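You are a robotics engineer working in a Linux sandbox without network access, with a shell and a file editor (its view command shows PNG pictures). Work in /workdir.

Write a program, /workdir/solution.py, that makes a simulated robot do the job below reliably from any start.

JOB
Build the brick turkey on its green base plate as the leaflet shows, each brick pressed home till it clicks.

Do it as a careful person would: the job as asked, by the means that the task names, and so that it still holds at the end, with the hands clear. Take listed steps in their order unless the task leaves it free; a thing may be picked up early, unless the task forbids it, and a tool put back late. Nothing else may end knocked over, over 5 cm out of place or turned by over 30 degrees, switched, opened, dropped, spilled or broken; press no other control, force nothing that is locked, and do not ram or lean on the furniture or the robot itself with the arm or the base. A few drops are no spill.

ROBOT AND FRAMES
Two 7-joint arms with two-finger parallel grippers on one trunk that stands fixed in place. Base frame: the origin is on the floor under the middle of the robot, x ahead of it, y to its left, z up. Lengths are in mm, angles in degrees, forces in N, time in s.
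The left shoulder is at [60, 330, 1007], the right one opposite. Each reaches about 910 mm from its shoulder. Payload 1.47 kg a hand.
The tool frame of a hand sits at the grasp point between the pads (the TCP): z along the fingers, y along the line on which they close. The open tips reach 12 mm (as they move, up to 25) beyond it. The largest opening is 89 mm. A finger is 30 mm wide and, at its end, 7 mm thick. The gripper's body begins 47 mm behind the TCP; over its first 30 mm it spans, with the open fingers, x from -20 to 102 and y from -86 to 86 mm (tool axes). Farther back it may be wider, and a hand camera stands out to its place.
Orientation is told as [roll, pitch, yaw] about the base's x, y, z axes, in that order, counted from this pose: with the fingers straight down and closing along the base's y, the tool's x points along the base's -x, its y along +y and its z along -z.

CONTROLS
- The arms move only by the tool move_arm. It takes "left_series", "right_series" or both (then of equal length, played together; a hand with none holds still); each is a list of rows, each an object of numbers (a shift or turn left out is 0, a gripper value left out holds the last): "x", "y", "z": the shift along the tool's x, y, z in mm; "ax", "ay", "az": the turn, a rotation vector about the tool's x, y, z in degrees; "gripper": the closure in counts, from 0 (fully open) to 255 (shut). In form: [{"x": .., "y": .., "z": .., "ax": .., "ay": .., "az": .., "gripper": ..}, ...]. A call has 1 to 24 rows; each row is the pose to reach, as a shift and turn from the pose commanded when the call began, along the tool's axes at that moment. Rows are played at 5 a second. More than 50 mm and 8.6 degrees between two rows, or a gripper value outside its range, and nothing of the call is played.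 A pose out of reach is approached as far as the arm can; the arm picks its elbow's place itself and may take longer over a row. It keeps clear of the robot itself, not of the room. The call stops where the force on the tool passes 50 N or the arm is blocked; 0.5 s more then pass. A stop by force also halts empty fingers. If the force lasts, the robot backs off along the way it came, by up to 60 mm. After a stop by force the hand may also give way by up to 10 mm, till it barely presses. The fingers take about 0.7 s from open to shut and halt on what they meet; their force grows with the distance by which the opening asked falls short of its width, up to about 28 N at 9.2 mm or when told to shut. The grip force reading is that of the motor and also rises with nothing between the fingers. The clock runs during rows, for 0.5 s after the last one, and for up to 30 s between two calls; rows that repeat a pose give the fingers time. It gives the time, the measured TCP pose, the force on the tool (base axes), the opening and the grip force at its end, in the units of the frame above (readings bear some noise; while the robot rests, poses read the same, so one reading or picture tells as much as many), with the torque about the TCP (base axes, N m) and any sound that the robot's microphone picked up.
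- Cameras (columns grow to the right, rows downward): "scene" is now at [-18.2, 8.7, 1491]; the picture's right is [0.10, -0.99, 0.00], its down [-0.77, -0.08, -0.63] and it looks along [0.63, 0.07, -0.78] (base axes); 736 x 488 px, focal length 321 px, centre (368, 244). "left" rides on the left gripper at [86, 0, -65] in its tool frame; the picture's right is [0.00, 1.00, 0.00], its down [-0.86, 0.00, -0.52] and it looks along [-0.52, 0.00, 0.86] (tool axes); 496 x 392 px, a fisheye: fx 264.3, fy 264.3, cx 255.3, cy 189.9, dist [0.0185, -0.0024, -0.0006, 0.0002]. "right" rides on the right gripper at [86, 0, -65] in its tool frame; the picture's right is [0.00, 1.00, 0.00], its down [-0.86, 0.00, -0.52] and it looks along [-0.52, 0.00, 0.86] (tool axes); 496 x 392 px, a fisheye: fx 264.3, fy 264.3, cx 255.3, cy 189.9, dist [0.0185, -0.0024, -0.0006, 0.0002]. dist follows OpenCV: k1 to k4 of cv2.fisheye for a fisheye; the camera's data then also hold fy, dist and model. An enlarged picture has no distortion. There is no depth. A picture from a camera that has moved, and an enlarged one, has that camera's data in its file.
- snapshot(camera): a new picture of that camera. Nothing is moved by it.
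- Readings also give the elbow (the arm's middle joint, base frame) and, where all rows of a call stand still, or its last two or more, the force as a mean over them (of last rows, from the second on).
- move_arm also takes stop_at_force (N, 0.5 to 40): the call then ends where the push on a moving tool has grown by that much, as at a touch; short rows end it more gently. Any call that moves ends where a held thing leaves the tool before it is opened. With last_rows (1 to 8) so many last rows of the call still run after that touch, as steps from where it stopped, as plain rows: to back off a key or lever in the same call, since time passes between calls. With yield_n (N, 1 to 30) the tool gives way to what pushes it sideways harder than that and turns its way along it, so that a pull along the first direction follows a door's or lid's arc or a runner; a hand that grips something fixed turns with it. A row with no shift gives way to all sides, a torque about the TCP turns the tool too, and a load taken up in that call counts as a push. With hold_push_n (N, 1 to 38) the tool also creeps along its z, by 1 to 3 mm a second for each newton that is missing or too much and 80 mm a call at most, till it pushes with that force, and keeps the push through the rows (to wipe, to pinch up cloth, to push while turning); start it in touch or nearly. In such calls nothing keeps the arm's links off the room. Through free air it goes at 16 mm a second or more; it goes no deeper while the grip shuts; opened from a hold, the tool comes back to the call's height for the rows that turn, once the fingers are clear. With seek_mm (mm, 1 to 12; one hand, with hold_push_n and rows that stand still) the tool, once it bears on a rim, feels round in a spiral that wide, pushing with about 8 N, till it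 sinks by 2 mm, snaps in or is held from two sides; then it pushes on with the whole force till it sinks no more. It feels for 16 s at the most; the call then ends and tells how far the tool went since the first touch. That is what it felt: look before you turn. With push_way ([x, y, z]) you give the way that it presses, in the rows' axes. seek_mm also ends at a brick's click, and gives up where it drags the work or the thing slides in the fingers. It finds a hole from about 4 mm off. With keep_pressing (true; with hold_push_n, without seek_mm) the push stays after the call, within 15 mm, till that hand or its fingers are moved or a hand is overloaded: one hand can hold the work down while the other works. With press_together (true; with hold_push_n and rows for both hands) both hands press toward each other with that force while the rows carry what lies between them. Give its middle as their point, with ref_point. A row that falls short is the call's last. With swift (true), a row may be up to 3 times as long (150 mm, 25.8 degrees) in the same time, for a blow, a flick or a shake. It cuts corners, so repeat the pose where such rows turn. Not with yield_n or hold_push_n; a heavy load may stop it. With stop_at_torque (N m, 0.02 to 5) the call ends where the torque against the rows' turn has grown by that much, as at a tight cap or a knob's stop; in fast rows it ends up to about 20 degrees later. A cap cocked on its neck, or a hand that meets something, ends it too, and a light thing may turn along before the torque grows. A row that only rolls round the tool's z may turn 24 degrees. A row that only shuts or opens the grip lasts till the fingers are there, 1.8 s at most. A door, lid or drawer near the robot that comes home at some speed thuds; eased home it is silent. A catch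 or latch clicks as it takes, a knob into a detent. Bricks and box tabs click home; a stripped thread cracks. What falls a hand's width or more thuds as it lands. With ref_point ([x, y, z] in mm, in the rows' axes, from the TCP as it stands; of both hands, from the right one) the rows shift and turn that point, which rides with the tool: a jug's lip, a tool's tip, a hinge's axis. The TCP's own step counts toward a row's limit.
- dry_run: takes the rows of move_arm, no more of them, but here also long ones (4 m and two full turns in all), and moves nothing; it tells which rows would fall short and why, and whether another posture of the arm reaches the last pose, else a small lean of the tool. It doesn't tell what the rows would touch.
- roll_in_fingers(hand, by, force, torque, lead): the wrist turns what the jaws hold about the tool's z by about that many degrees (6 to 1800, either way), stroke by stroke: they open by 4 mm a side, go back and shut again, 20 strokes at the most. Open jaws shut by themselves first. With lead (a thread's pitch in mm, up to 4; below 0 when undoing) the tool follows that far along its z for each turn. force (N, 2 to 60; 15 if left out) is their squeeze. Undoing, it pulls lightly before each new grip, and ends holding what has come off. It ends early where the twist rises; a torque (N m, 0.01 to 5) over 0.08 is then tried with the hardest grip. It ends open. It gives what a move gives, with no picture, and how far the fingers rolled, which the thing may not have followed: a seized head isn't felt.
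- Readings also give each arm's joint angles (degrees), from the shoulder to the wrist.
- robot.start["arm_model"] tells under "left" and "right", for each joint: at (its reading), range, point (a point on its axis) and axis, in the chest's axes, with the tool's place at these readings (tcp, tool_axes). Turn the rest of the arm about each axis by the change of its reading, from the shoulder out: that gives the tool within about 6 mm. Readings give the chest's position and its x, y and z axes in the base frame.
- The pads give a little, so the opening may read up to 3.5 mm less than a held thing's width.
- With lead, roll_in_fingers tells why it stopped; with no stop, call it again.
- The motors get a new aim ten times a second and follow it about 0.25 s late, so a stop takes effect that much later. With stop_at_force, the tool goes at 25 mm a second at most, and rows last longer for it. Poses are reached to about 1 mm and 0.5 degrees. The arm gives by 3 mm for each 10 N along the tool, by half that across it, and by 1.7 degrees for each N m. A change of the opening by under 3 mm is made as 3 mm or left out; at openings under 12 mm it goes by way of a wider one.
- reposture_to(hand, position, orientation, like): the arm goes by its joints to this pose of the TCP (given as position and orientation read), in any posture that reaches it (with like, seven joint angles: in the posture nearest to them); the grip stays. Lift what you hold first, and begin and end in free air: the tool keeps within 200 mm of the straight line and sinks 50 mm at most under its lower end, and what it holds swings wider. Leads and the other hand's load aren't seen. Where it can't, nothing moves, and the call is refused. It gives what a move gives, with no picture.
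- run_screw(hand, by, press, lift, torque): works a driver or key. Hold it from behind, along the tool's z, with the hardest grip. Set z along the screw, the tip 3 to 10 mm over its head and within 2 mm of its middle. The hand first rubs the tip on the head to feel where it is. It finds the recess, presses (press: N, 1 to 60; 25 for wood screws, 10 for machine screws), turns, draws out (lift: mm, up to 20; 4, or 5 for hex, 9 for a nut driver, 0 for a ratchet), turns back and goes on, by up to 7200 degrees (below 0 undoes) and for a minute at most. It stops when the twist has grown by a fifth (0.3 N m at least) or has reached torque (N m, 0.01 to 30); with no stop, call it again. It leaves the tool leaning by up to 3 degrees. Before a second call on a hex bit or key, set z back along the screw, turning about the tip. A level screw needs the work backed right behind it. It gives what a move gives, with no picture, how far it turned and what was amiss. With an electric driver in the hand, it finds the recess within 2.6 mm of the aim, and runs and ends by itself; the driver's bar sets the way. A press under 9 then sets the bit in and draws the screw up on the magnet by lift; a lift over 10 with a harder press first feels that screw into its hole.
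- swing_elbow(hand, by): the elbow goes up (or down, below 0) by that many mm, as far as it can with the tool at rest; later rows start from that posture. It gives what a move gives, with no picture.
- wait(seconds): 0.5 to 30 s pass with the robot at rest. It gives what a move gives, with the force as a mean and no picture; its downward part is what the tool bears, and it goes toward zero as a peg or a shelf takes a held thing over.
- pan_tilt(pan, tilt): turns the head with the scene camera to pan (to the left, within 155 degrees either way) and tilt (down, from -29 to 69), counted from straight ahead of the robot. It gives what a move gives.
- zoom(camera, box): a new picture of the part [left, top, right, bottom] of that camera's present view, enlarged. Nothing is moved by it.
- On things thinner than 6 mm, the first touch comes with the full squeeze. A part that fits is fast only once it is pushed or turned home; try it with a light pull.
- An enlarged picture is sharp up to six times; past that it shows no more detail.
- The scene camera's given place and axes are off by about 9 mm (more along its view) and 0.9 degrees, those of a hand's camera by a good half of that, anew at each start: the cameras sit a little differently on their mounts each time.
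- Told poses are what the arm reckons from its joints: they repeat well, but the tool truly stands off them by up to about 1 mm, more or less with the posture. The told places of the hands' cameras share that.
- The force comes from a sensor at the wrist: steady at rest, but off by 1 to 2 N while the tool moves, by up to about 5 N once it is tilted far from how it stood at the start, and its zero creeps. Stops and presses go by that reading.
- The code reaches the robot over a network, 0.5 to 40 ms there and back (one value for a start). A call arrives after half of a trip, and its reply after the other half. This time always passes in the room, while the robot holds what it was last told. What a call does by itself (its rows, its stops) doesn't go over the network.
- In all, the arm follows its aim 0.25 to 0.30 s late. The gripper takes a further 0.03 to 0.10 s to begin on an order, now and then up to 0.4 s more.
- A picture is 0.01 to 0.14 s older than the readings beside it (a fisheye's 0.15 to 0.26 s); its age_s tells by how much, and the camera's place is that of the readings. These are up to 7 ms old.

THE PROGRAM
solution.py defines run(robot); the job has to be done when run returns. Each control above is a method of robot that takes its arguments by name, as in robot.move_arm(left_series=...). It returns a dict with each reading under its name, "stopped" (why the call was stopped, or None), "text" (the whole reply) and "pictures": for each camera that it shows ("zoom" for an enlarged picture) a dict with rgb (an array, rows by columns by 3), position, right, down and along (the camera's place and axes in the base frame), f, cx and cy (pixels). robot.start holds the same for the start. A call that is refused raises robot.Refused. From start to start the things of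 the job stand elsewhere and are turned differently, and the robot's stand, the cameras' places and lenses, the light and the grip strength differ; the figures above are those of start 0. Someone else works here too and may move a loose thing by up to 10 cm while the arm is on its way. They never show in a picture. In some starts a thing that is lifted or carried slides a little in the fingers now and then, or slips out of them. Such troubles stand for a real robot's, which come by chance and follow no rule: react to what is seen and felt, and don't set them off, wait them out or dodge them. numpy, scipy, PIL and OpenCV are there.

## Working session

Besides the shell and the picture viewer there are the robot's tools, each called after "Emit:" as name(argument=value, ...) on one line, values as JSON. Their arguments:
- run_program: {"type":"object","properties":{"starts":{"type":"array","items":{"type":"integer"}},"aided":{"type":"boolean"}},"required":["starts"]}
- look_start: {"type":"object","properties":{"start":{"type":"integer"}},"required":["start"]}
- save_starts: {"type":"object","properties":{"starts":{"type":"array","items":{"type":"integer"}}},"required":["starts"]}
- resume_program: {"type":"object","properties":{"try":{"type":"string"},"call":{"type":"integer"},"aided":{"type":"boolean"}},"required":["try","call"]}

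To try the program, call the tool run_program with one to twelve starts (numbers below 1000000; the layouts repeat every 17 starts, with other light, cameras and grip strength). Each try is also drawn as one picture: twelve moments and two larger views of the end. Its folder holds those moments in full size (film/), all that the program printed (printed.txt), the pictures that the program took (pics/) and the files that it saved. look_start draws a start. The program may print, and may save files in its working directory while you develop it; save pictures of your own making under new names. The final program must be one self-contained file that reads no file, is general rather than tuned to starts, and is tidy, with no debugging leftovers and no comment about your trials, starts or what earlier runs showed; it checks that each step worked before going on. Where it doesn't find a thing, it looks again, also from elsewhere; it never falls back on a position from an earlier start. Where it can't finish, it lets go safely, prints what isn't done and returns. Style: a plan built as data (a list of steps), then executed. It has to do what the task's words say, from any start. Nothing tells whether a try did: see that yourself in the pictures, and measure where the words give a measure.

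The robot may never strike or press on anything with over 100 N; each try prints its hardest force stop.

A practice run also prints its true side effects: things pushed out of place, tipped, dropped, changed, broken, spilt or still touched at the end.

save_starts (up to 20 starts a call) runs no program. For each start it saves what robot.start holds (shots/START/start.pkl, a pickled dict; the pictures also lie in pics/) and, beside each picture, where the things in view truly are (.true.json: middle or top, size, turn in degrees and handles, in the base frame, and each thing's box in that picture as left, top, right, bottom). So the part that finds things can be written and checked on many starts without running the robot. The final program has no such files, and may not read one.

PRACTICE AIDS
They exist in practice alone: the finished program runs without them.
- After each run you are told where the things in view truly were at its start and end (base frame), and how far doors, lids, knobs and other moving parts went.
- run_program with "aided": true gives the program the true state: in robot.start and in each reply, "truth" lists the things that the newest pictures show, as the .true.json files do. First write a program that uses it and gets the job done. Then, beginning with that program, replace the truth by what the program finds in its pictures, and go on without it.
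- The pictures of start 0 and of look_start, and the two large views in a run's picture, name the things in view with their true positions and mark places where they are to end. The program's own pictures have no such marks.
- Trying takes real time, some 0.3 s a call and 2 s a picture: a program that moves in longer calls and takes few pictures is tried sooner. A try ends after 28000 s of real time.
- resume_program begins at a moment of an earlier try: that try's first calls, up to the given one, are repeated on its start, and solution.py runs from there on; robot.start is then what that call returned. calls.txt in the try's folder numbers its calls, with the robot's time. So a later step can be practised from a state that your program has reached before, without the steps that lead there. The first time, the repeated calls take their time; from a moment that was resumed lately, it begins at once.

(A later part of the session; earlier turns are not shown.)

```bash
cd /workdir && ls && wc -l src/*.py
```

```text
__pycache__
dev
layouts.txt
pics
runs
shots
solution.py
src
start0
   25 src/00_head.py
  146 src/10_geometry.py
   13 src/20_kinds.py
   42 src/25_plan.py
  118 src/30_view.py
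  202 src/40_find.py
  127 src/45_bench.py
  181 src/50_arm.py
   58 src/55_grips.py
  393 src/60_build.py
 1305 total
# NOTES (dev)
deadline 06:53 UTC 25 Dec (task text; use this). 
```

```bash
cd /workdir && cat src/00_head.py src/10_geometry.py src/20_kinds.py src/25_plan.py src/30_view.py
```

```text
"""Builds the brick turkey of the leaflet on its green base plate.

Lengths are in mm, angles in degrees, forces in N, and poses are 4 x 4 matrices in the base frame.
"""
from collections import Counter
from contextlib import suppress
from dataclasses import dataclass
from functools import cache, cached_property
from itertools import product

import cv2
import numpy as np
from numpy.linalg import inv, norm
from scipy.optimize import least_squares
from scipy.spatial import ConvexHull
from scipy.spatial.distance import cdist
from scipy.spatial.transform import Rotation

PITCH, PLAY = 16.0, 0.1
BRICK_H, PLATE_H, SLOPE_LIP = 19.2, 6.4, 4.0
STUD_H, STUD_R, HOLE_R = 4.2, 4.7, 3.0
TABLE_GUESS = 750.0
UP = np.array([0.0, 0.0, 1.0])


# ---------------------------------------------------------------- poses

def pose(position=(0, 0, 0), yaw=0.0, tilt=(0, 0, 0)):
    """A 4 x 4 pose: turned by yaw about z, then by the rotation vector tilt (degrees)."""
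    matrix = np.eye(4)
    turn = Rotation.from_rotvec(tilt, degrees=True) * Rotation.from_euler("z", yaw, degrees=True)
    matrix[:3, :3] = turn.as_matrix()
    matrix[:3, 3] = position
    return matrix


def apply(frame, points):
    return np.asarray(points) @ frame[:3, :3].T + frame[:3, 3]


def nudged(frame, change):
    """The frame shifted by change[:3] and turned about its origin by change[3:], in outer axes."""
    result = pose(tilt=change[3:]) @ frame
    result[:3, 3] = frame[:3, 3] + change[:3]
    return result


def raised(frame, height):
    return pose((0, 0, height)) @ frame


def difference(frame, reference):
    """The change that nudges reference into frame."""
    turn = Rotation.from_matrix(frame[:3, :3] @ reference[:3, :3].T).as_rotvec(degrees=True)
    return np.r_[frame[:3, 3] - reference[:3, 3], turn]


def yaw_of(frame):
    return np.degrees(np.arctan2(frame[1, 0] - frame[0, 1], frame[0, 0] + frame[1, 1]))


def tilt_of(frame):
    return np.degrees(np.arccos(np.clip(frame[2, 2], -1, 1)))


def wrapped(angle):
    return (angle + 180) % 360 - 180


def heading(angle):
    return np.array([np.cos(np.radians(angle)), np.sin(np.radians(angle))])


# ---------------------------------------------------------------- shapes

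class Solid:
    """A convex body."""

    def __init__(self, corners):
        self.corners = np.array(corners, float)
        self.planes = np.unique(ConvexHull(self.corners).equations.round(6), axis=0)

    @classmethod
    def box(cls, xs, ys, zs):
        return cls(list(product(xs, ys, zs)))

    def distance(self, points):
        """About how far the points lie outside; negative inside."""
        return (points @ self.planes[:, :3].T + self.planes[:, 3]).max(axis=1)

    def hides(self, points, eye):
        """Whether the sight lines from the points to the eye pass through the body."""
        start = points @ self.planes[:, :3].T + self.planes[:, 3] + 0.15
        rate = (eye - points) @ self.planes[:, :3].T
        crossing = -start / np.where(abs(rate) < 1e-9, 1e-9, rate)
        enter = np.where(rate < 0, crossing, 0).max(axis=1).clip(0)
        leave = np.where(rate >= 0, crossing, 1).min(axis=1)
        return enter < leave


class Kind:
    """A kind of brick. Its origin is the middle of its underside, x runs along its length,
    and a slope falls toward +x."""

    def __init__(self, name, colour, length, width, height, form="box"):
        self.name, self.colour, self.height, self.form = name, colour, height, form
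        self.half = np.array([length, width]) * PITCH / 2 - PLAY
        self.radius = self.half[0] if form == "round" else float(np.hypot(*self.half))
        self.period = 360 if form == "slope" else 90 if length == width else 180
        cells = [(np.arange(n) - (n - 1) / 2) * PITCH for n in (length, width)]
        self.studs = np.array([c for c in product(*cells) if form != "slope" or c[0] < 0])
        x, y = self.half
        if form == "round":
            outline = [(*(x * heading(a)), 0) for a in range(0, 360, 10)]
            depth = (0, 0, height)
        else:
            roof = [(x, SLOPE_LIP), (0, height)] if form == "slope" else [(x, height)]
            outline = [(a, -y, b) for a, b in [(-x, height), (-x, 0), (x, 0)] + roof]
            depth = (0, 2 * y, 0)
        outline, depth = np.array(outline, float), np.array(depth, float)
        self.body = Solid(np.r_[outline, outline + depth])
        tops = [(*(stud + STUD_R * heading(a)), height + STUD_H) for stud in self.studs for a in range(0, 360, 90)]
        points = np.r_[self.body.corners, tops]
        self.hull = points[ConvexHull(points).vertices]
        edges = self._body_edges(outline, depth)
        self.on_stud = np.arange(len(edges) + len(rims := self._stud_rims())) >= len(edges)
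        self.points, self.tangents, *self.faces = np.array(edges + rims).transpose(1, 0, 2)

    @staticmethod
    def _body_edges(outline, depth):
        """Points along the edges of a prism, each with its direction and its two faces' normals."""
        axis = depth / norm(depth)
        sides = np.roll(outline, -1, axis=0) - outline
        normals = np.cross(sides, axis) / norm(sides, axis=1)[:, None]
        normals *= np.sign(normals[0] @ (outline[0] - outline.mean(axis=0)))
        edges = []
        for i, (corner, side, normal) in enumerate(zip(outline, sides, normals)):
            for start, line, other in ((corner, side, -axis), (corner + depth, side, axis),
                                       (corner, depth, normals[i - 1])):
                count = max(1, round(norm(line) / 2))
                edges += [(start + line * (k + 0.5) / count, line / norm(line), normal, other)
                          for k in range(count)]
        return edges

    def _stud_rims(self):
        rims = []
        for centre, (radius, facing, count) in product(self.studs, ((STUD_R, 1, 12), (HOLE_R, -1, 8))):
            for angle in np.arange(count) * 360 / count:
                out = np.r_[heading(angle), 0]
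                rims.append((np.r_[centre, self.height + STUD_H] + radius * out,
                             np.cross(UP, out), UP, facing * out))
        return rims

    def distinct(self, tilts):
        """Those of the tilts that no symmetry of the brick turns into one another."""
        return [t for t in tilts if np.degrees(np.arctan2(t[1], t[0])).round() % 360 < self.period]

    def facing(self, eye):
        """Which edge points show as an edge from this eye: creases that face it, and outlines."""
        a, b = (((eye - self.points) * normal).sum(axis=1) > 0 for normal in self.faces)
        crease = (self.faces[0] * self.faces[1]).sum(axis=1) < 0.9
        return np.where(crease, a | b, a ^ b)

    def hides(self, points, eye):
        hidden = self.body.hides(points, eye)
        for level in (self.height + STUD_H, self.height + STUD_H / 2):
            share = (level - points[:, 2]) / (eye[2] - points[:, 2])
            through = points[:, :2] + share[:, None] * (eye[:2] - points[:, :2])
            near = cdist(through, self.studs).min(axis=1) < STUD_R + 0.3
            hidden |= near & (share > 1e-3) & (share < 1)
        return hidden


BASE = Kind("green base plate", "green", 8, 6, PLATE_H)
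ORANGE_PLATE = Kind("orange 2x4 plate", "orange", 4, 2, PLATE_H)
ORANGE_4 = Kind("orange 2x4 brick", "orange", 4, 2, BRICK_H)
BROWN_4 = Kind("brown 2x4 brick", "brown", 4, 2, BRICK_H)
BROWN_2 = Kind("brown 2x2 brick", "brown", 2, 2, BRICK_H)
RED_3 = Kind("red 2x3 brick", "red", 3, 2, BRICK_H)
RED_2 = Kind("red 2x2 brick", "red", 2, 2, BRICK_H)
YELLOW_4 = Kind("yellow 2x4 brick", "yellow", 4, 2, BRICK_H)
YELLOW_SLOPE = Kind("yellow sloped brick", "yellow", 2, 2, BRICK_H, "slope")
YELLOW_PLATE = Kind("yellow 2x3 plate", "yellow", 3, 2, PLATE_H)
BLACK_ROUND = Kind("black round brick", "black", 2, 2, BRICK_H, "round")


# ---------------------------------------------------------------- the plan

@dataclass(frozen=True)
class Step:
    """One brick of the leaflet. The base plate's x runs along its length and its y toward the tail."""
    number: int                 # the leaflet's step
    kind: Kind
    centre: tuple               # in studs from the middle of the plate
    level: float                # of its underside, above the plate
    turn: float = 0
    hand_turns: tuple = (0, 180)    # the ways that the hand may stand over the plate
    hand_shift: tuple = (0, 0)      # off the brick's middle, to keep the fingers off its neighbours
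    away: tuple = (0, 0)            # the side on which it comes down clear of its neighbours

    @property
    def place(self):
        return pose((*(PITCH * np.array(self.centre)), BASE.height + self.level), self.turn)

    def __str__(self):
        return f"step {self.number} ({self.kind.name})"


FROM_FRONT = (90,)
PLAN = [
    Step(2, ORANGE_PLATE, (0, -2), 0),
    Step(3, BROWN_4, (0, 0), 0, hand_turns=FROM_FRONT, away=(0, 1)),
    Step(3, BROWN_4, (0, 2), 0, hand_turns=(90, 270), away=(0, 1)),
    Step(4, RED_3, (-1.5, 2), BRICK_H),
    Step(4, RED_3, (1.5, 2), BRICK_H, away=(1, 0)),
    Step(5, BROWN_4, (0, 0), BRICK_H, hand_turns=FROM_FRONT, hand_shift=(0, -3), away=(0, -1)),
    Step(6, ORANGE_4, (-2, 2), 2 * BRICK_H, hand_shift=(6, 0)),
    Step(6, ORANGE_4, (2, 2), 2 * BRICK_H, hand_shift=(-6, 0), away=(1, 0)),
    Step(7, YELLOW_4, (0, 2), 3 * BRICK_H),
    Step(7, YELLOW_SLOPE, (-3, 2), 3 * BRICK_H, turn=180, hand_shift=(-2, 0), away=(-1, 0)),
    Step(7, YELLOW_SLOPE, (3, 2), 3 * BRICK_H, hand_shift=(2, 0), away=(1, 0)),
    Step(8, RED_2, (0, 0), 2 * BRICK_H, hand_turns=FROM_FRONT, hand_shift=(0, -5), away=(0, -1)),
    Step(9, YELLOW_PLATE, (0, -0.5), 3 * BRICK_H, turn=90, hand_turns=FROM_FRONT, hand_shift=(0, 6), away=(0, -1)),
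    Step(10, BROWN_2, (0, 0), 3 * BRICK_H + PLATE_H, hand_turns=FROM_FRONT, hand_shift=(0, -3), away=(0, -1)),
    Step(11, BLACK_ROUND, (0, 0), 4 * BRICK_H + PLATE_H, hand_turns=FROM_FRONT),
]


# ---------------------------------------------------------------- pictures

def camera_frame(picture):
    """The camera's told pose: x to the right, y down and z ahead."""
    frame = pose(picture["position"])
    axes = np.c_[picture["right"], picture["down"], picture["along"]]
    frame[:3, :3] = Rotation.from_matrix(axes).as_matrix()
    return frame


class View:
    """An undistorted picture with its camera, whose told pose is put right by correction."""

    def __init__(self, picture, correction=np.eye(4)):
        self.told = camera_frame(picture)
        self.frame = self.told @ correction
        self.focal = picture["f"]
        self.centre = np.array([picture["cx"], picture["cy"]]) - 0.5
        self.rgb = picture["rgb"].astype(np.float32)
        self.size = np.array(self.rgb.shape[1::-1])
        smooth = cv2.GaussianBlur(self.rgb, (0, 0), 0.7)
        self.slopes = [cv2.Sobel(smooth, cv2.CV_32F, *d, scale=1 / 8) for d in ((1, 0), (0, 1))]
        self.level = cv2.GaussianBlur(norm(self.rgb, axis=2), (0, 0), 4) + 25

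    @property
    def eye(self):
        return self.frame[:3, 3]

    def project(self, points, frame=None):
        local = apply(inv(self.frame if frame is None else frame), points)
        return self.centre + self.focal * local[..., :2] / np.maximum(local[..., 2:], 1)

    def contains(self, pixels, margin=3):
        return ((pixels > margin) & (pixels < self.size - 1 - margin)).all(axis=-1)

    def scale(self, point):
        """Pixels to the mm at this point."""
        return self.focal / max(1, (point - self.eye) @ self.frame[:3, 2])

    def edges_across(self, pixels, normals, reach):
        """The edges that lines through the pixels cross: their offsets and their strengths (0..1)."""
        steps = np.arange(-np.ceil(reach) - 1, np.ceil(reach) + 2)
        line = (pixels[:, None] + steps[:, None] * normals[:, None]).astype(np.float32)
        dx, dy = (cv2.remap(slope, line, None, cv2.INTER_LINEAR) for slope in self.slopes)
        nx, ny = normals.T[:, :, None, None]
        across, along = norm(dx * nx + dy * ny, axis=2), norm(dx * ny - dy * nx, axis=2)
        before, here, after = across[:, :-2], across[:, 1:-1], across[:, 2:]
        peak = (here > before) & (here >= after)
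        offsets = steps[1:-1] + peak * 0.5 * (after - before) / np.maximum(2 * here - before - after, 1e-6)
        level = cv2.remap(self.level, pixels[:, None].astype(np.float32), None, cv2.INTER_LINEAR,
                          borderMode=cv2.BORDER_REPLICATE)
        contrast = (peak * (here - 1.5 * along[:, 1:-1]).clip(0) / level) ** 2
        return offsets, contrast / (contrast + EDGE_CONTRAST ** 2)


EDGE_CONTRAST = 0.025


class Outline:
    """The edges that a view should show of a rigid group of parts, each a (kind, pose in the group)."""

    def __init__(self, view, parts, frame, blinds=()):
        """blinds are (shape, pose in the base frame) of other things that may be in the way."""
        self.view = view
        columns = []
        for index, (kind, place) in enumerate(parts):
            shown = kind.facing(apply(inv(frame @ place), view.eye))
            columns.append((apply(place, kind.points[shown]), kind.tangents[shown] @ place[:3, :3].T,
                            kind.on_stud[shown], np.full(shown.sum(), index)))
        columns = [np.concatenate(column) for column in zip(*columns)]
        points = apply(frame, columns[0])
        hidden = np.zeros(len(points), bool)
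        for shape, place in [(kind, frame @ place) for kind, place in parts] + list(blinds):
            back = inv(place)
            hidden |= shape.hides(apply(back, points), apply(back, view.eye))
        inside = view.contains(view.project(points))
        self.in_view = inside[~hidden].mean() if not hidden.all() else 0.0
        self.points, self.tangents, self.on_stud, self.part = (c[inside & ~hidden] for c in columns)

    def match(self, frame, blur, which=slice(None)):
        """For each point: its pixel and normal, the offset of the picture's edge, and a weight."""
        points = self.points[which]
        pixels = self.view.project(apply(frame, points))
        ahead = self.view.project(apply(frame, points + 0.1 * self.tangents[which])) - pixels
        normals = ahead[:, ::-1] * [1, -1] / np.maximum(norm(ahead, axis=1), 1e-9)[:, None]
        offsets, strengths = self.view.edges_across(pixels, normals, 2.5 * blur)
        chances = strengths * np.exp(-0.5 * (offsets / blur) ** 2)
        total = chances.sum(axis=1)
        return pixels, normals, (chances * offsets).sum(axis=1) / (total + 1e-9), total / (total + 0.25)

    def fit(self, frame, prior, spread, blurs):
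        """Draws the pose onto the picture's edges, from coarse to fine (blurs, in mm), while it
        is held to the prior with the given spread in each of its six coordinates."""
        scale = self.view.scale(frame[:3, 3])
        stiffness = np.diag(1 / np.square(spread))
        for blur in blurs:
            which = ~self.on_stud if blur > 1.3 else np.ones(len(self.points), bool)
            if which.sum() < 8:
                continue
            blur = max(blur * scale, 0.7)
            for _ in range(3):
                pixels, normals, offsets, weights = self.match(frame, blur, which)
                moved = (self.view.project(apply(nudged(frame, 0.01 * d), self.points[which]))
                         for d in np.eye(6))
                rates = np.array([((m - pixels) * normals).sum(axis=1) / 0.01 for m in moved]).T
                weighted = rates.T * weights / blur ** 2
                pull = weighted @ offsets + stiffness @ difference(prior, frame)
                frame = nudged(frame, np.linalg.solve(weighted @ rates + stiffness, pull))
        return frame

    def support(self, frame, which=slice(None)):
        """The share of the edges that the picture bears out."""
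        if len(self.points[which]) < 8:
            return 0.0
        blur = max(0.3 * self.view.scale(frame[:3, 3]), 0.7)
        return float(self.match(frame, blur, which)[3].mean() / 0.8)
```

```bash
cd /workdir && cat src/40_find.py src/45_bench.py src/50_arm.py
```

```text
# ---------------------------------------------------------------- finding things

# Ranges of hue, saturation and brightness, with the mat taken as white.
COLOURS = {
    "green": ((100, 170), (0.35, 1.0), (0.15, 2.0)),
    "red": ((-15, 12), (0.55, 1.0), (0.20, 2.0)),
    "orange": ((13, 31), (0.73, 1.0), (0.33, 2.0)),
    "yellow": ((32, 55), (0.68, 1.0), (0.33, 2.0)),
    "brown": ((5, 36), (0.16, 0.73), (0.10, 0.52)),
    "black": ((-60, 300), (0.00, 0.33), (0.00, 0.3)),
    "white": ((-60, 300), (0.00, 0.13), (0.62, 2.0)),
}
CLEARLY_SEEN, BARELY_SEEN = 0.68, 0.52
COARSE, MEDIUM, FINE = (3, 2, 1.4), (1, 0.6), (0.4, 0.3)


def corners_of(parts, frame):
    return np.concatenate([apply(frame @ place, kind.hull) for kind, place in parts])


class Sighting:
    """A group of parts fitted to a view, starting from a guess that is good to a few mm."""

    def __init__(self, view, parts, guess, spread, blinds=()):
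        self.view, self.parts = view, parts
        outline = Outline(view, parts, guess, blinds)
        fits = [outline.fit(guess, guess, spread, blurs) for blurs in (COARSE + MEDIUM, MEDIUM)]
        rough = max(fits, key=outline.support)
        self.outline = Outline(view, parts, rough, blinds)
        self.frame = self.outline.fit(rough, guess, spread, FINE)
        self.support = self.outline.support(self.frame)
        self.body_support = self.outline.support(self.frame, ~self.outline.on_stud)

    @property
    def evidence(self):
        """Grows with the length of the edges that the picture bears out, less those it doesn't."""
        return len(self.outline.points) * (self.support - 0.5)

    @property
    def corners(self):
        return corners_of(self.parts, self.frame)


class Chart:
    """A view redrawn from above, at one cell to the mm, on the level plane through centre."""

    def __init__(self, view, centre, reach):
        self.view, self.level = view, centre[2]
        self.corner = centre[:2] - reach
        self.places = np.mgrid[:2 * reach[0] + 1, :2 * reach[1] + 1].transpose(1, 2, 0) + self.corner
        pixels = view.project(np.insert(self.places, 2, self.level, axis=2)).astype(np.float32)
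        self.seen = view.contains(pixels)
        smooth = cv2.GaussianBlur(view.rgb, (0, 0), 0.5 * max(1, view.scale(centre)))
        self.rgb = cv2.remap(smooth, pixels, None, cv2.INTER_LINEAR, borderMode=cv2.BORDER_REPLICATE)

    @cached_property
    def edges(self):
        """For each of eight directions, how strong an edge runs that way at or beside each cell."""
        dx, dy = np.gradient(self.rgb, axis=(0, 1))
        level = cv2.GaussianBlur(norm(self.rgb, axis=2), (0, 0), 3) + 25
        layers = []
        for tx, ty in (heading(22.5 * i).astype(np.float32) for i in range(8)):
            across, along = norm(dx * ty - dy * tx, axis=2), norm(dx * tx + dy * ty, axis=2)
            contrast = ((across - 1.5 * along).clip(0) / level) ** 2
            strength = self.seen * contrast / (contrast + (2 * EDGE_CONTRAST) ** 2)
            layers.append(cv2.GaussianBlur(cv2.dilate(strength, np.ones((2, 2))), (0, 0), 0.7))
        return np.array(layers)

    @cached_property
    def hsv(self):
        pixels = self.rgb[self.seen]
        white = np.median(pixels[pixels[:, 2] >= np.percentile(pixels[:, 2], 88)], axis=0)
        hsv = cv2.cvtColor(self.rgb / white, cv2.COLOR_RGB2HSV)
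        hsv[..., 0] = (hsv[..., 0] + 60) % 360 - 60
        return hsv

    def coloured(self, colour):
        low, high = np.transpose(COLOURS[colour])
        return self.seen & ((self.hsv >= low) & (self.hsv <= high)).all(axis=2)

    def covered(self, points, margin=0):
        """The cells behind the convex hull of the points, and within margin of it."""
        mask = np.zeros(self.seen.shape, np.uint8)
        hull = cv2.convexHull(self.cells(points)[:, ::-1].round().astype(np.int32))
        cv2.fillConvexPoly(mask, hull, 1)
        if margin:
            cv2.polylines(mask, [hull], True, 1, 2 * margin)
        return mask > 0

    def cells(self, points):
        """Where the points appear on the chart."""
        eye = self.view.eye
        return eye[:2] + (self.level - eye[2]) / (points[:, 2:] - eye[2]) * (points[:, :2] - eye[:2]) - self.corner

    def search(self, parts, frames, shifts, blinds=(), count=3):
        """Tries each frame at each shift, and gives the poses whose edges match best."""
        results = []
        for frame in frames:
            outline = Outline(self.view, parts, frame, blinds)
            pick = slice(None, None, 1 + len(outline.points) // 400)
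            points, tangents = outline.points[pick], outline.tangents[pick]
            if len(points) < 20:
                continue
            cells = self.cells(apply(frame, points))
            ahead = self.cells(apply(frame, points + tangents)) - cells
            direction = np.round(np.arctan2(ahead[:, 1], ahead[:, 0]) * 8 / np.pi).astype(int) % 8
            at = (np.round(cells).astype(int) + shifts[:, None]).clip(0, np.array(self.seen.shape) - 1)
            scores = self.edges[direction, at[..., 0], at[..., 1]].mean(axis=1)
            results.append((scores.max(), pose((*shifts[scores.argmax()], 0)) @ frame))
        return [frame for _, frame in sorted(results, key=lambda result: -result[0])[:count]]


def turned(frame, turns):
    return [nudged(frame, np.array([0, 0, 0, 0, 0, turn])) for turn in turns]


def spot(view, parts, guesses, radius, spread, blinds=()):
    """The best sighting of the parts within radius of one of the guesses, or None."""
    size = int(radius + parts[0][0].radius + 45)
    chart = Chart(view, apply(guesses[0], (0, 0, parts[0][0].height)), (size, size))
    shifts = np.array([s for s in product(range(-radius, radius + 1, 2), repeat=2) if np.hypot(*s) <= radius])
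    frames = guesses[:1] + chart.search(parts, guesses, shifts, blinds)
    best = max((Sighting(view, parts, frame, spread, blinds) for frame in frames), key=lambda s: s.support)
    return best if min(best.support, best.body_support) > BARELY_SEEN else None


def calibrate(sightings, frame, frame_spread, camera_spread):
    """The correction of a camera's told pose, and the pose of one thing, that agree best with
    its sightings of that thing. Also gives the mean misfit in pixels."""
    seen = []
    for sighting in sightings:
        view, outline = sighting.view, sighting.outline
        pixels, normals, offsets, weights = outline.match(sighting.frame, max(0.7, 0.3 * view.scale(frame[:3, 3])))
        seen.append((view, outline.points, pixels + normals * offsets[:, None], normals * np.sqrt(weights)[:, None]))

    def misfits(x):
        correction, placed = nudged(np.eye(4), x[:6]), nudged(frame, x[6:])
        return np.concatenate([((view.project(apply(placed, points), view.told @ correction) - pixels)
                                * normals).sum(axis=1) for view, points, pixels, normals in seen])

    spread = np.r_[camera_spread, frame_spread]
    x = least_squares(lambda x: np.r_[misfits(x * spread) / 5, x], np.zeros(12)).x * spread
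    return nudged(np.eye(4), x[:6]), nudged(frame, x[6:]), float(abs(misfits(x)).mean())


def share(mask, width):
    """How much of the square round each cell is set."""
    return cv2.blur(mask.astype(np.float32), (width, width))


def largest_patch(mask):
    count, labels, stats, _ = cv2.connectedComponentsWithStats((share(mask, 7) > 0.7).astype(np.uint8))
    return labels == 1 + stats[1:, cv2.CC_STAT_AREA].argmax() if count > 1 else np.zeros_like(mask)


def resting(kind, place, yaw, tilt):
    """The pose of a brick that is tilted and turned so, and rests on the place."""
    frame = pose(yaw=yaw) @ pose(tilt=tilt)
    corners = apply(frame, kind.hull)
    frame[:3, 3] = place - np.r_[apply(frame, (0, 0, kind.height / 2))[:2], corners[:, 2].min()]
    return frame


UPRIGHT = [(0, 0, 0)]
LEANING = [(*(18 * heading(angle)), 0) for angle in range(0, 360, 90)]
TUMBLED = [(*(90 * heading(angle)), 0) for angle in range(0, 360, 90)] + [(180, 0, 0)]


def identify(chart, kinds, tilts, place, shifts, blinds):
    """Sightings of bricks of these kinds, with these tilts, near the place."""
    sightings = []
    for kind in kinds:
        parts, yaws = [(kind, np.eye(4))], range(0, kind.period if tilts is UPRIGHT else 360, 10)
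        frames = [resting(kind, place, yaw, tilt) for yaw, tilt in product(yaws, kind.distinct(tilts))]
        sightings += [Sighting(chart.view, parts, frame, (8, 8, 4, 8, 8, 10), blinds)
                      for frame in chart.search(parts, frames, shifts, blinds)]
    return [sighting for sighting in sightings if sighting.outline.in_view > 0.9]


def find_bricks(chart, kinds, tilts, level, free, blinds):
    """Sightings of loose bricks at the patches of their colours on the free cells of the chart."""
    found = []
    for colour in COLOURS:
        candidates = [kind for kind in kinds if kind.colour == colour]
        left = chart.coloured(colour) & free
        while candidates and (filled := share(left, 23)).max() > 0.5:
            peak = np.array(np.unravel_index(filled.argmax(), filled.shape))
            shifts = np.argwhere(filled[::2, ::2] > 0.35) * 2 - peak
            place = np.r_[peak + chart.corner, level]
            sightings = identify(chart, candidates, tilts, place, shifts[norm(shifts, axis=1) < 32], blinds)
            for sighting in sightings:
                inside, rim = chart.covered(sighting.corners), chart.covered(sighting.corners, 6)
                spill = left[rim & ~chart.covered(sighting.corners, 1)].mean()
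                sighting.support -= 0.3 * max(0, spill - 0.1) + 0.3 * max(0, 0.5 - left[inside].mean())
            left &= norm(chart.places - place[:2], axis=2) > 22
            best = max(sightings, key=lambda sighting: sighting.evidence, default=None)
            if best and best.support > BARELY_SEEN:
                found.append(best)
                left &= ~chart.covered(best.corners, 4)
    return found


# ---------------------------------------------------------------- what lies where

@dataclass(eq=False)
class Brick:
    kind: Kind
    frame: np.ndarray

    @property
    def centre(self):
        return apply(self.frame, (0, 0, self.kind.height / 2))


class Bench:
    """What is known of the table: the mat, the model on it, the loose bricks and other things."""

    def __init__(self):
        self.level = TABLE_GUESS
        self.mat = None
        self.base = None
        self.built = [(BASE, np.eye(4))]
        self.loose = []
        self.clutter = np.zeros((0, 2))

    @property
    def top(self):
        return self.level + corners_of(self.built, np.eye(4))[:, 2].max()

    def model_blinds(self):
        return [(kind, self.base @ place) for kind, place in self.built]

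    def inside_mat(self, place):
        """How far the place lies inside the mat's edge."""
        return cv2.pointPolygonTest(self.mat, tuple(map(float, place[:2])), True)

    def room(self, hand, opening, ignore=None):
        """The least gap between the gripper in this pose and the things round it."""
        parts = [(b.kind, b.frame) for b in self.loose if b is not ignore] + self.model_blinds()
        points = [apply(frame, kind.points) for kind, frame in parts if norm(frame[:2, 3] - hand[:2, 3]) < 220]
        if not points:
            return np.inf
        local = apply(inv(hand), np.concatenate(points))
        return min(solid.distance(local).min() for solid in hand_solids(round(opening)))

    def room_to_clutter(self, hand, opening=50):
        """The same for the things behind the mat, which are taken to be tall."""
        near = self.clutter[norm(self.clutter - hand[:2, 3], axis=1) < 200]
        if not len(near):
            return np.inf
        local = apply(inv(hand), np.insert(near, 2, hand[2, 3] + 90, axis=1))
        return min(solid.distance(local).min() for solid in hand_solids(round(opening)))

    def cruise(self, place):
        """The height at which the TCP, with a brick below it, passes over everything at this place."""
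        nearness = 1 if self.base is None else np.clip((230 - norm(place - self.base[:2, 3])) / 80, 0, 1)
        return self.level + 82 + nearness * max(0, self.top - self.level - 34)

    def find_mat(self, view):
        """Takes the mat's outline from a wide view, and gives the place where most green is."""
        chart = Chart(view, np.array([600.0, 0.0, self.level]), (400, 800))
        mat = chart.places[largest_patch(chart.coloured("white"))].astype(np.float32)
        if len(mat) < 20000:
            raise Setback("the mat isn't in view")
        self.mat = cv2.boxPoints(cv2.minAreaRect(mat))
        near = chart.covered(np.insert(self.mat, 2, self.level, axis=1), 20)
        green = share(chart.coloured("green") & near, 101)
        return np.r_[chart.places.reshape(-1, 2)[green.argmax()], self.level]

    def find_model(self, view, near):
        turns = range(0, 180 if len(self.built) == 1 else 360, 6)
        sighting = spot(view, self.built, turned(pose(near), turns), 40, (10, 10, 15, 1, 1, 10))
        if sighting is None:
            raise Setback("the base plate isn't in view")
        self.place_model(sighting.frame)
        return sighting

    def place_model(self, frame):
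        """While the plate is bare, its front is chosen as the long side away from the robot."""
        self.base = frame @ pose(yaw=180) if len(self.built) == 1 and frame[0, 1] > 0 else frame

    def find_clutter(self, chart):
        """The cells beside and behind the mat that show big things: white ones, or finely patterned."""
        pattern = np.minimum(*(share(chart.edges[i] > 0.3, 25) for i in (0, 4))) > 0.08
        things = pattern | (share(chart.coloured("white"), 9) > 0.8)
        things &= chart.places[..., 0] > self.mat[:, 0].mean()
        things &= ~chart.covered(np.insert(self.mat, 2, self.level, axis=1), 12)
        _, labels, stats, _ = cv2.connectedComponentsWithStats(things.astype(np.uint8))
        return things & (stats[labels, cv2.CC_STAT_AREA] > 5000)

    def find_loose(self, charts, wanted):
        """Finds the wanted bricks (a list of kinds): the upright ones first, then those that aren't."""
        clutter = [self.find_clutter(chart) for chart in charts]
        self.clutter = np.concatenate([c.places[::6, ::6][mask[::6, ::6]] for c, mask in zip(charts, clutter)])
        found, sure = [], []
        for tilts in (UPRIGHT, LEANING, TUMBLED):
            missing = Counter(wanted) - Counter(sighting.parts[0][0] for sighting in sure)
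            for chart, things in zip(charts, clutter):
                free = chart.covered(np.insert(self.mat, 2, self.level, axis=1), 200) & (share(things, 15) < 0.1)
                free &= chart.places[..., 0] > self.mat[:, 0].min() - 45
                for corners in [s.corners for s in sure] + [corners_of([p], self.base) for p in self.built[1:]]:
                    free &= ~chart.covered(corners, 3)
                found += find_bricks(chart, missing, tilts, self.level - 3, free, self.model_blinds())
            chosen = self.choose(found, wanted)
            sure = [sighting for sighting in chosen if sighting.support > CLEARLY_SEEN]
        self.loose = [self.rested(sighting) for sighting in chosen]

    @staticmethod
    def choose(sightings, wanted):
        """The best sightings: one for a place, and no more of a kind than are wanted."""
        chosen, missing = [], Counter(wanted)
        for sighting in sorted(sightings, key=lambda sighting: -sighting.evidence):
            kind, middle = sighting.parts[0][0], sighting.corners.mean(axis=0)
            if missing[kind] > 0 and all(norm((middle - s.corners.mean(axis=0))[:2]) > 24 for s in chosen):
                missing[kind] -= 1
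                chosen.append(sighting)
        return chosen

    def rested(self, sighting):
        """The brick of a sighting from afar, slid along the line of sight until it rests on something."""
        brick = Brick(sighting.parts[0][0], sighting.frame)
        flat = tilt_of(brick.frame) < 6 and self.inside_mat(brick.centre) > 0
        gap = sighting.corners[:, 2].min() - (self.level if flat else self.level - 6)
        if abs(gap) < 20:
            sight = brick.centre - sighting.view.eye
            brick.frame = pose(-gap * sight / sight[2]) @ brick.frame
        return brick


# ---------------------------------------------------------------- the arms

SHOULDER = np.array([60.0, 330.0, 1007.0])
ARM_LENGTH, WRIST_OFFSET, HAND_LENGTH = 648.0, 76.0, 247.0
TWIST_LIMIT = 150.0
PARK, PARK_YAW, PARK_JOINTS = (260.0, 500.0, 1000.0), 120.0, [-40, -45, 0, 147, 0, 78, -100]
MAX_OPENING = 89.0
ROW_SHIFT, ROW_TURN, ROWS_PER_CALL = 44.0, 8.0, 20
TOOL_AXES = np.diag([-1.0, 1.0, -1.0, 1.0])


class Setback(Exception):
    """Something didn't go as meant, so the step has to begin anew."""


def tip_length(opening):
    """How far the fingertips reach beyond the TCP."""
    return np.interp(opening, (0, 19, 31, 40, 50, 65, 75, 89), (24.2, 24.9, 24.6, 24.1, 22.8, 19.7, 17.1, 11.9))


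@cache
def hand_solids(opening):
    """The gripper's shape in the hand frame: camera and body, fingers, knuckles."""
    tip, pad = -tip_length(opening), opening / 2
    finger = [(pad, tip), (pad + 7, tip), (pad + 11, tip + 36), (pad, tip + 36)]
    knuckle = [(pad, tip + 36), (pad + 20, tip + 36), (pad + 42, tip + 55), (pad + 42, 120), (0, 120)]
    return [Solid.box((-105, 20), (-42, 42), (47, 300)), Solid.box((-50, 50), (-50, 50), (77, 300))] + [
        Solid([(x, side * y, z) for x in (-half, half) for y, z in shape])
        for shape, half in ((finger, 15), (knuckle, 20)) for side in (1, -1)]


def line(start, goal, step=ROW_SHIFT):
    """The rows of a straight move."""
    change = difference(goal, start)
    count = int(np.ceil(max(norm(change[:3]) / step, norm(change[3:]) / ROW_TURN, 0.5)))
    return [nudged(start, change * (i + 1) / count) for i in range(count)]


def zoom(robot, camera, lens, frame, points):
    """An enlarged picture of the part of the camera's view that holds the points."""
    local = apply(inv(frame), points)
    aside = norm(local[:, :2], axis=1, keepdims=True) + 1e-9
    angle = np.arctan2(aside, local[:, 2:])
    spread = angle if lens.get("model") == "fisheye" else np.tan(angle.clip(0, 1.4))
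    pixels = [lens["cx"], lens["cy"]] + lens["f"] * spread * local[:, :2] / aside
    size = np.array(lens["rgb"].shape[1::-1])
    low, high = pixels.min(axis=0).clip(0, size - 40), pixels.max(axis=0).clip(40, size)
    return robot.zoom(camera=camera, box=[float(v) for v in (*low, *high)])["pictures"]["zoom"]


class Arm:
    """One arm. Its hand frame sits at the TCP, with z up along the fingers, y along the line on
    which they close, and the camera on the -x side."""

    def __init__(self, robot, side, bench):
        self.robot, self.side, self.bench, self.readings = robot, side, bench, robot.start
        self.sign = 1 if side == "left" else -1
        self.shoulder = SHOULDER * [1, self.sign, 1]
        self.lens = robot.start["pictures"][side]
        self.mount = inv(self.hand) @ camera_frame(self.lens)
        self.correction = np.eye(4)
        self.calibrated = self.parked = False
        self.held = None

    def read(self, name):
        return self.readings[f"{self.side}_{name}"]

    @property
    def hand(self):
        frame = pose(self.read("position"))
        frame[:3, :3] = Rotation.from_euler("xyz", self.read("orientation"), degrees=True).as_matrix()
        return frame

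    def polar(self, hand):
        """A pose as seen from the shoulder: radius, azimuth, height, the wrist's twist from the
        middle of its range, and the lean as a rotation vector."""
        out = hand[:2, 3] - self.shoulder[:2]
        azimuth, yaw = np.degrees(np.arctan2(out[1], out[0])), yaw_of(hand)
        lean = difference(hand, pose(yaw=yaw))[3:]
        return np.r_[norm(out), azimuth, hand[2, 3], wrapped(yaw - azimuth - 180), lean]

    def from_polar(self, values):
        radius, azimuth, height, twist, *lean = values
        return pose((*(self.shoulder[:2] + radius * heading(azimuth)), height), azimuth + twist + 180, lean)

    def slack(self, hand):
        """How much farther than this pose the arm could stretch."""
        wrist = apply(hand, (0, 0, HAND_LENGTH)) - self.shoulder
        along = wrist @ hand[:3, 2]
        return ARM_LENGTH - np.hypot(along, norm(wrist - along * hand[:3, 2]) - WRIST_OFFSET)

    def radius(self, place):
        return norm(np.asarray(place)[..., :2] - self.shoulder[:2], axis=-1)

    def reaches(self, hand):
        return self.slack(hand) > 3 and abs(self.polar(hand)[3]) < TWIST_LIMIT

    def play(self, poses, opening=None, **options):
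        """Moves the hand through the poses. Returns why it stopped early, if it did."""
        self.parked = False
        grip = {} if opening is None else {"gripper": round(255 * (1 - opening / MAX_OPENING))}
        for first in range(0, len(poses), ROWS_PER_CALL):
            back = TOOL_AXES @ inv(self.hand)
            changes = [difference(back @ goal @ TOOL_AXES, np.eye(4)) for goal in poses[first:][:ROWS_PER_CALL]]
            rows = [dict(zip(("x", "y", "z", "ax", "ay", "az"), map(float, c)), **grip) for c in changes]
            self.readings = self.robot.move_arm(**{f"{self.side}_series": rows}, **options)
            if self.readings["stopped"]:
                break
        return self.readings["stopped"]

    def follow(self, poses, opening=None, **options):
        """Like play, where nothing should be in the way."""
        if stopped := self.play(poses, opening, **options):
            raise Setback(stopped)

    def move(self, goal, opening=None):
        self.follow(line(self.hand, goal), opening)

    def feel(self, goal, force=5.0, step=4.0):
        """Moves slowly toward the goal. Returns whether the hand met something on the way."""
        return bool(self.play(line(self.hand, goal, step), stop_at_force=force))

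    def settle(self, goal, tolerance, point=(0, 0, 0)):
        """Corrects the pose until that point of the hand is within tolerance of its goal."""
        for _ in range(5):
            miss = apply(goal, point) - apply(self.hand, point)
            if norm(miss[:2]) < tolerance and abs(miss[2]) < 2 * tolerance:
                return
            self.move(goal)

    def grip(self, opening):
        self.follow([self.hand], opening)
        return self.read("width")

    def travel(self, goal, opening=None):
        """Goes round the shoulder to the goal, over what lies on the table and short of what stands behind."""
        start, end = self.polar(self.hand), self.polar(goal)
        wrist = self.sign * self.read("joint angles")[6]
        start[3] = wrist + wrapped(start[3] - wrist)
        change = end - start
        shift = norm([change[0], np.radians(change[1]) * max(start[0], end[0]), change[2]])
        turn = np.hypot(change[1] + change[3], norm(change[4:]))
        if shift < 15 and turn < 15:
            return self.move(goal, opening)
        poses = [self.hand]
        for part in np.linspace(0, 1, 2 + int(max(shift / ROW_SHIFT, turn / ROW_TURN))):
            values = start + part * change
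            while 0 < part < 1 and self.bench.room_to_clutter(self.from_polar(values)) < 15:
                values[0] -= 10
            way = self.from_polar(values)
            way = raised(way, max(0, self.bench.cruise(way[:2, 3]) - way[2, 3]))
            if part > 0:
                poses += line(poses[-1], way, ROW_SHIFT + 2)
            elif way[2, 3] > poses[-1][2, 3] + 3:
                poses += line(poses[-1], way) + [way]
        if poses[-1][2, 3] > goal[2, 3] + 1:
            poses += [poses[-1]] + line(poses[-1], goal)
        self.follow(poses[1:], opening)

    def park(self):
        """Takes the arm out of the way, and its elbow back up."""
        if self.parked:
            return
        position, yaw = np.array(PARK) * [1, self.sign, 1], PARK_YAW * self.sign
        self.travel(pose(position, yaw))
        if abs(self.read("joint angles")[2]) > 15:
            with suppress(self.robot.Refused):
                self.readings = self.robot.reposture_to(hand=self.side, position=position.tolist(),
                                                        orientation=[0, 0, yaw], like=PARK_JOINTS)
        self.parked = True

    def look(self, points):
        self.readings = self.robot.wait(seconds=0.5)
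        frame = self.hand @ self.mount @ self.correction
        return View(zoom(self.robot, self.side, self.lens, frame, points), self.correction)

    def blinds(self):
        """The parts of the gripper that can get in the camera's way."""
        return [(solid, self.hand) for solid in hand_solids(round(self.read("width")))[2:]]
```

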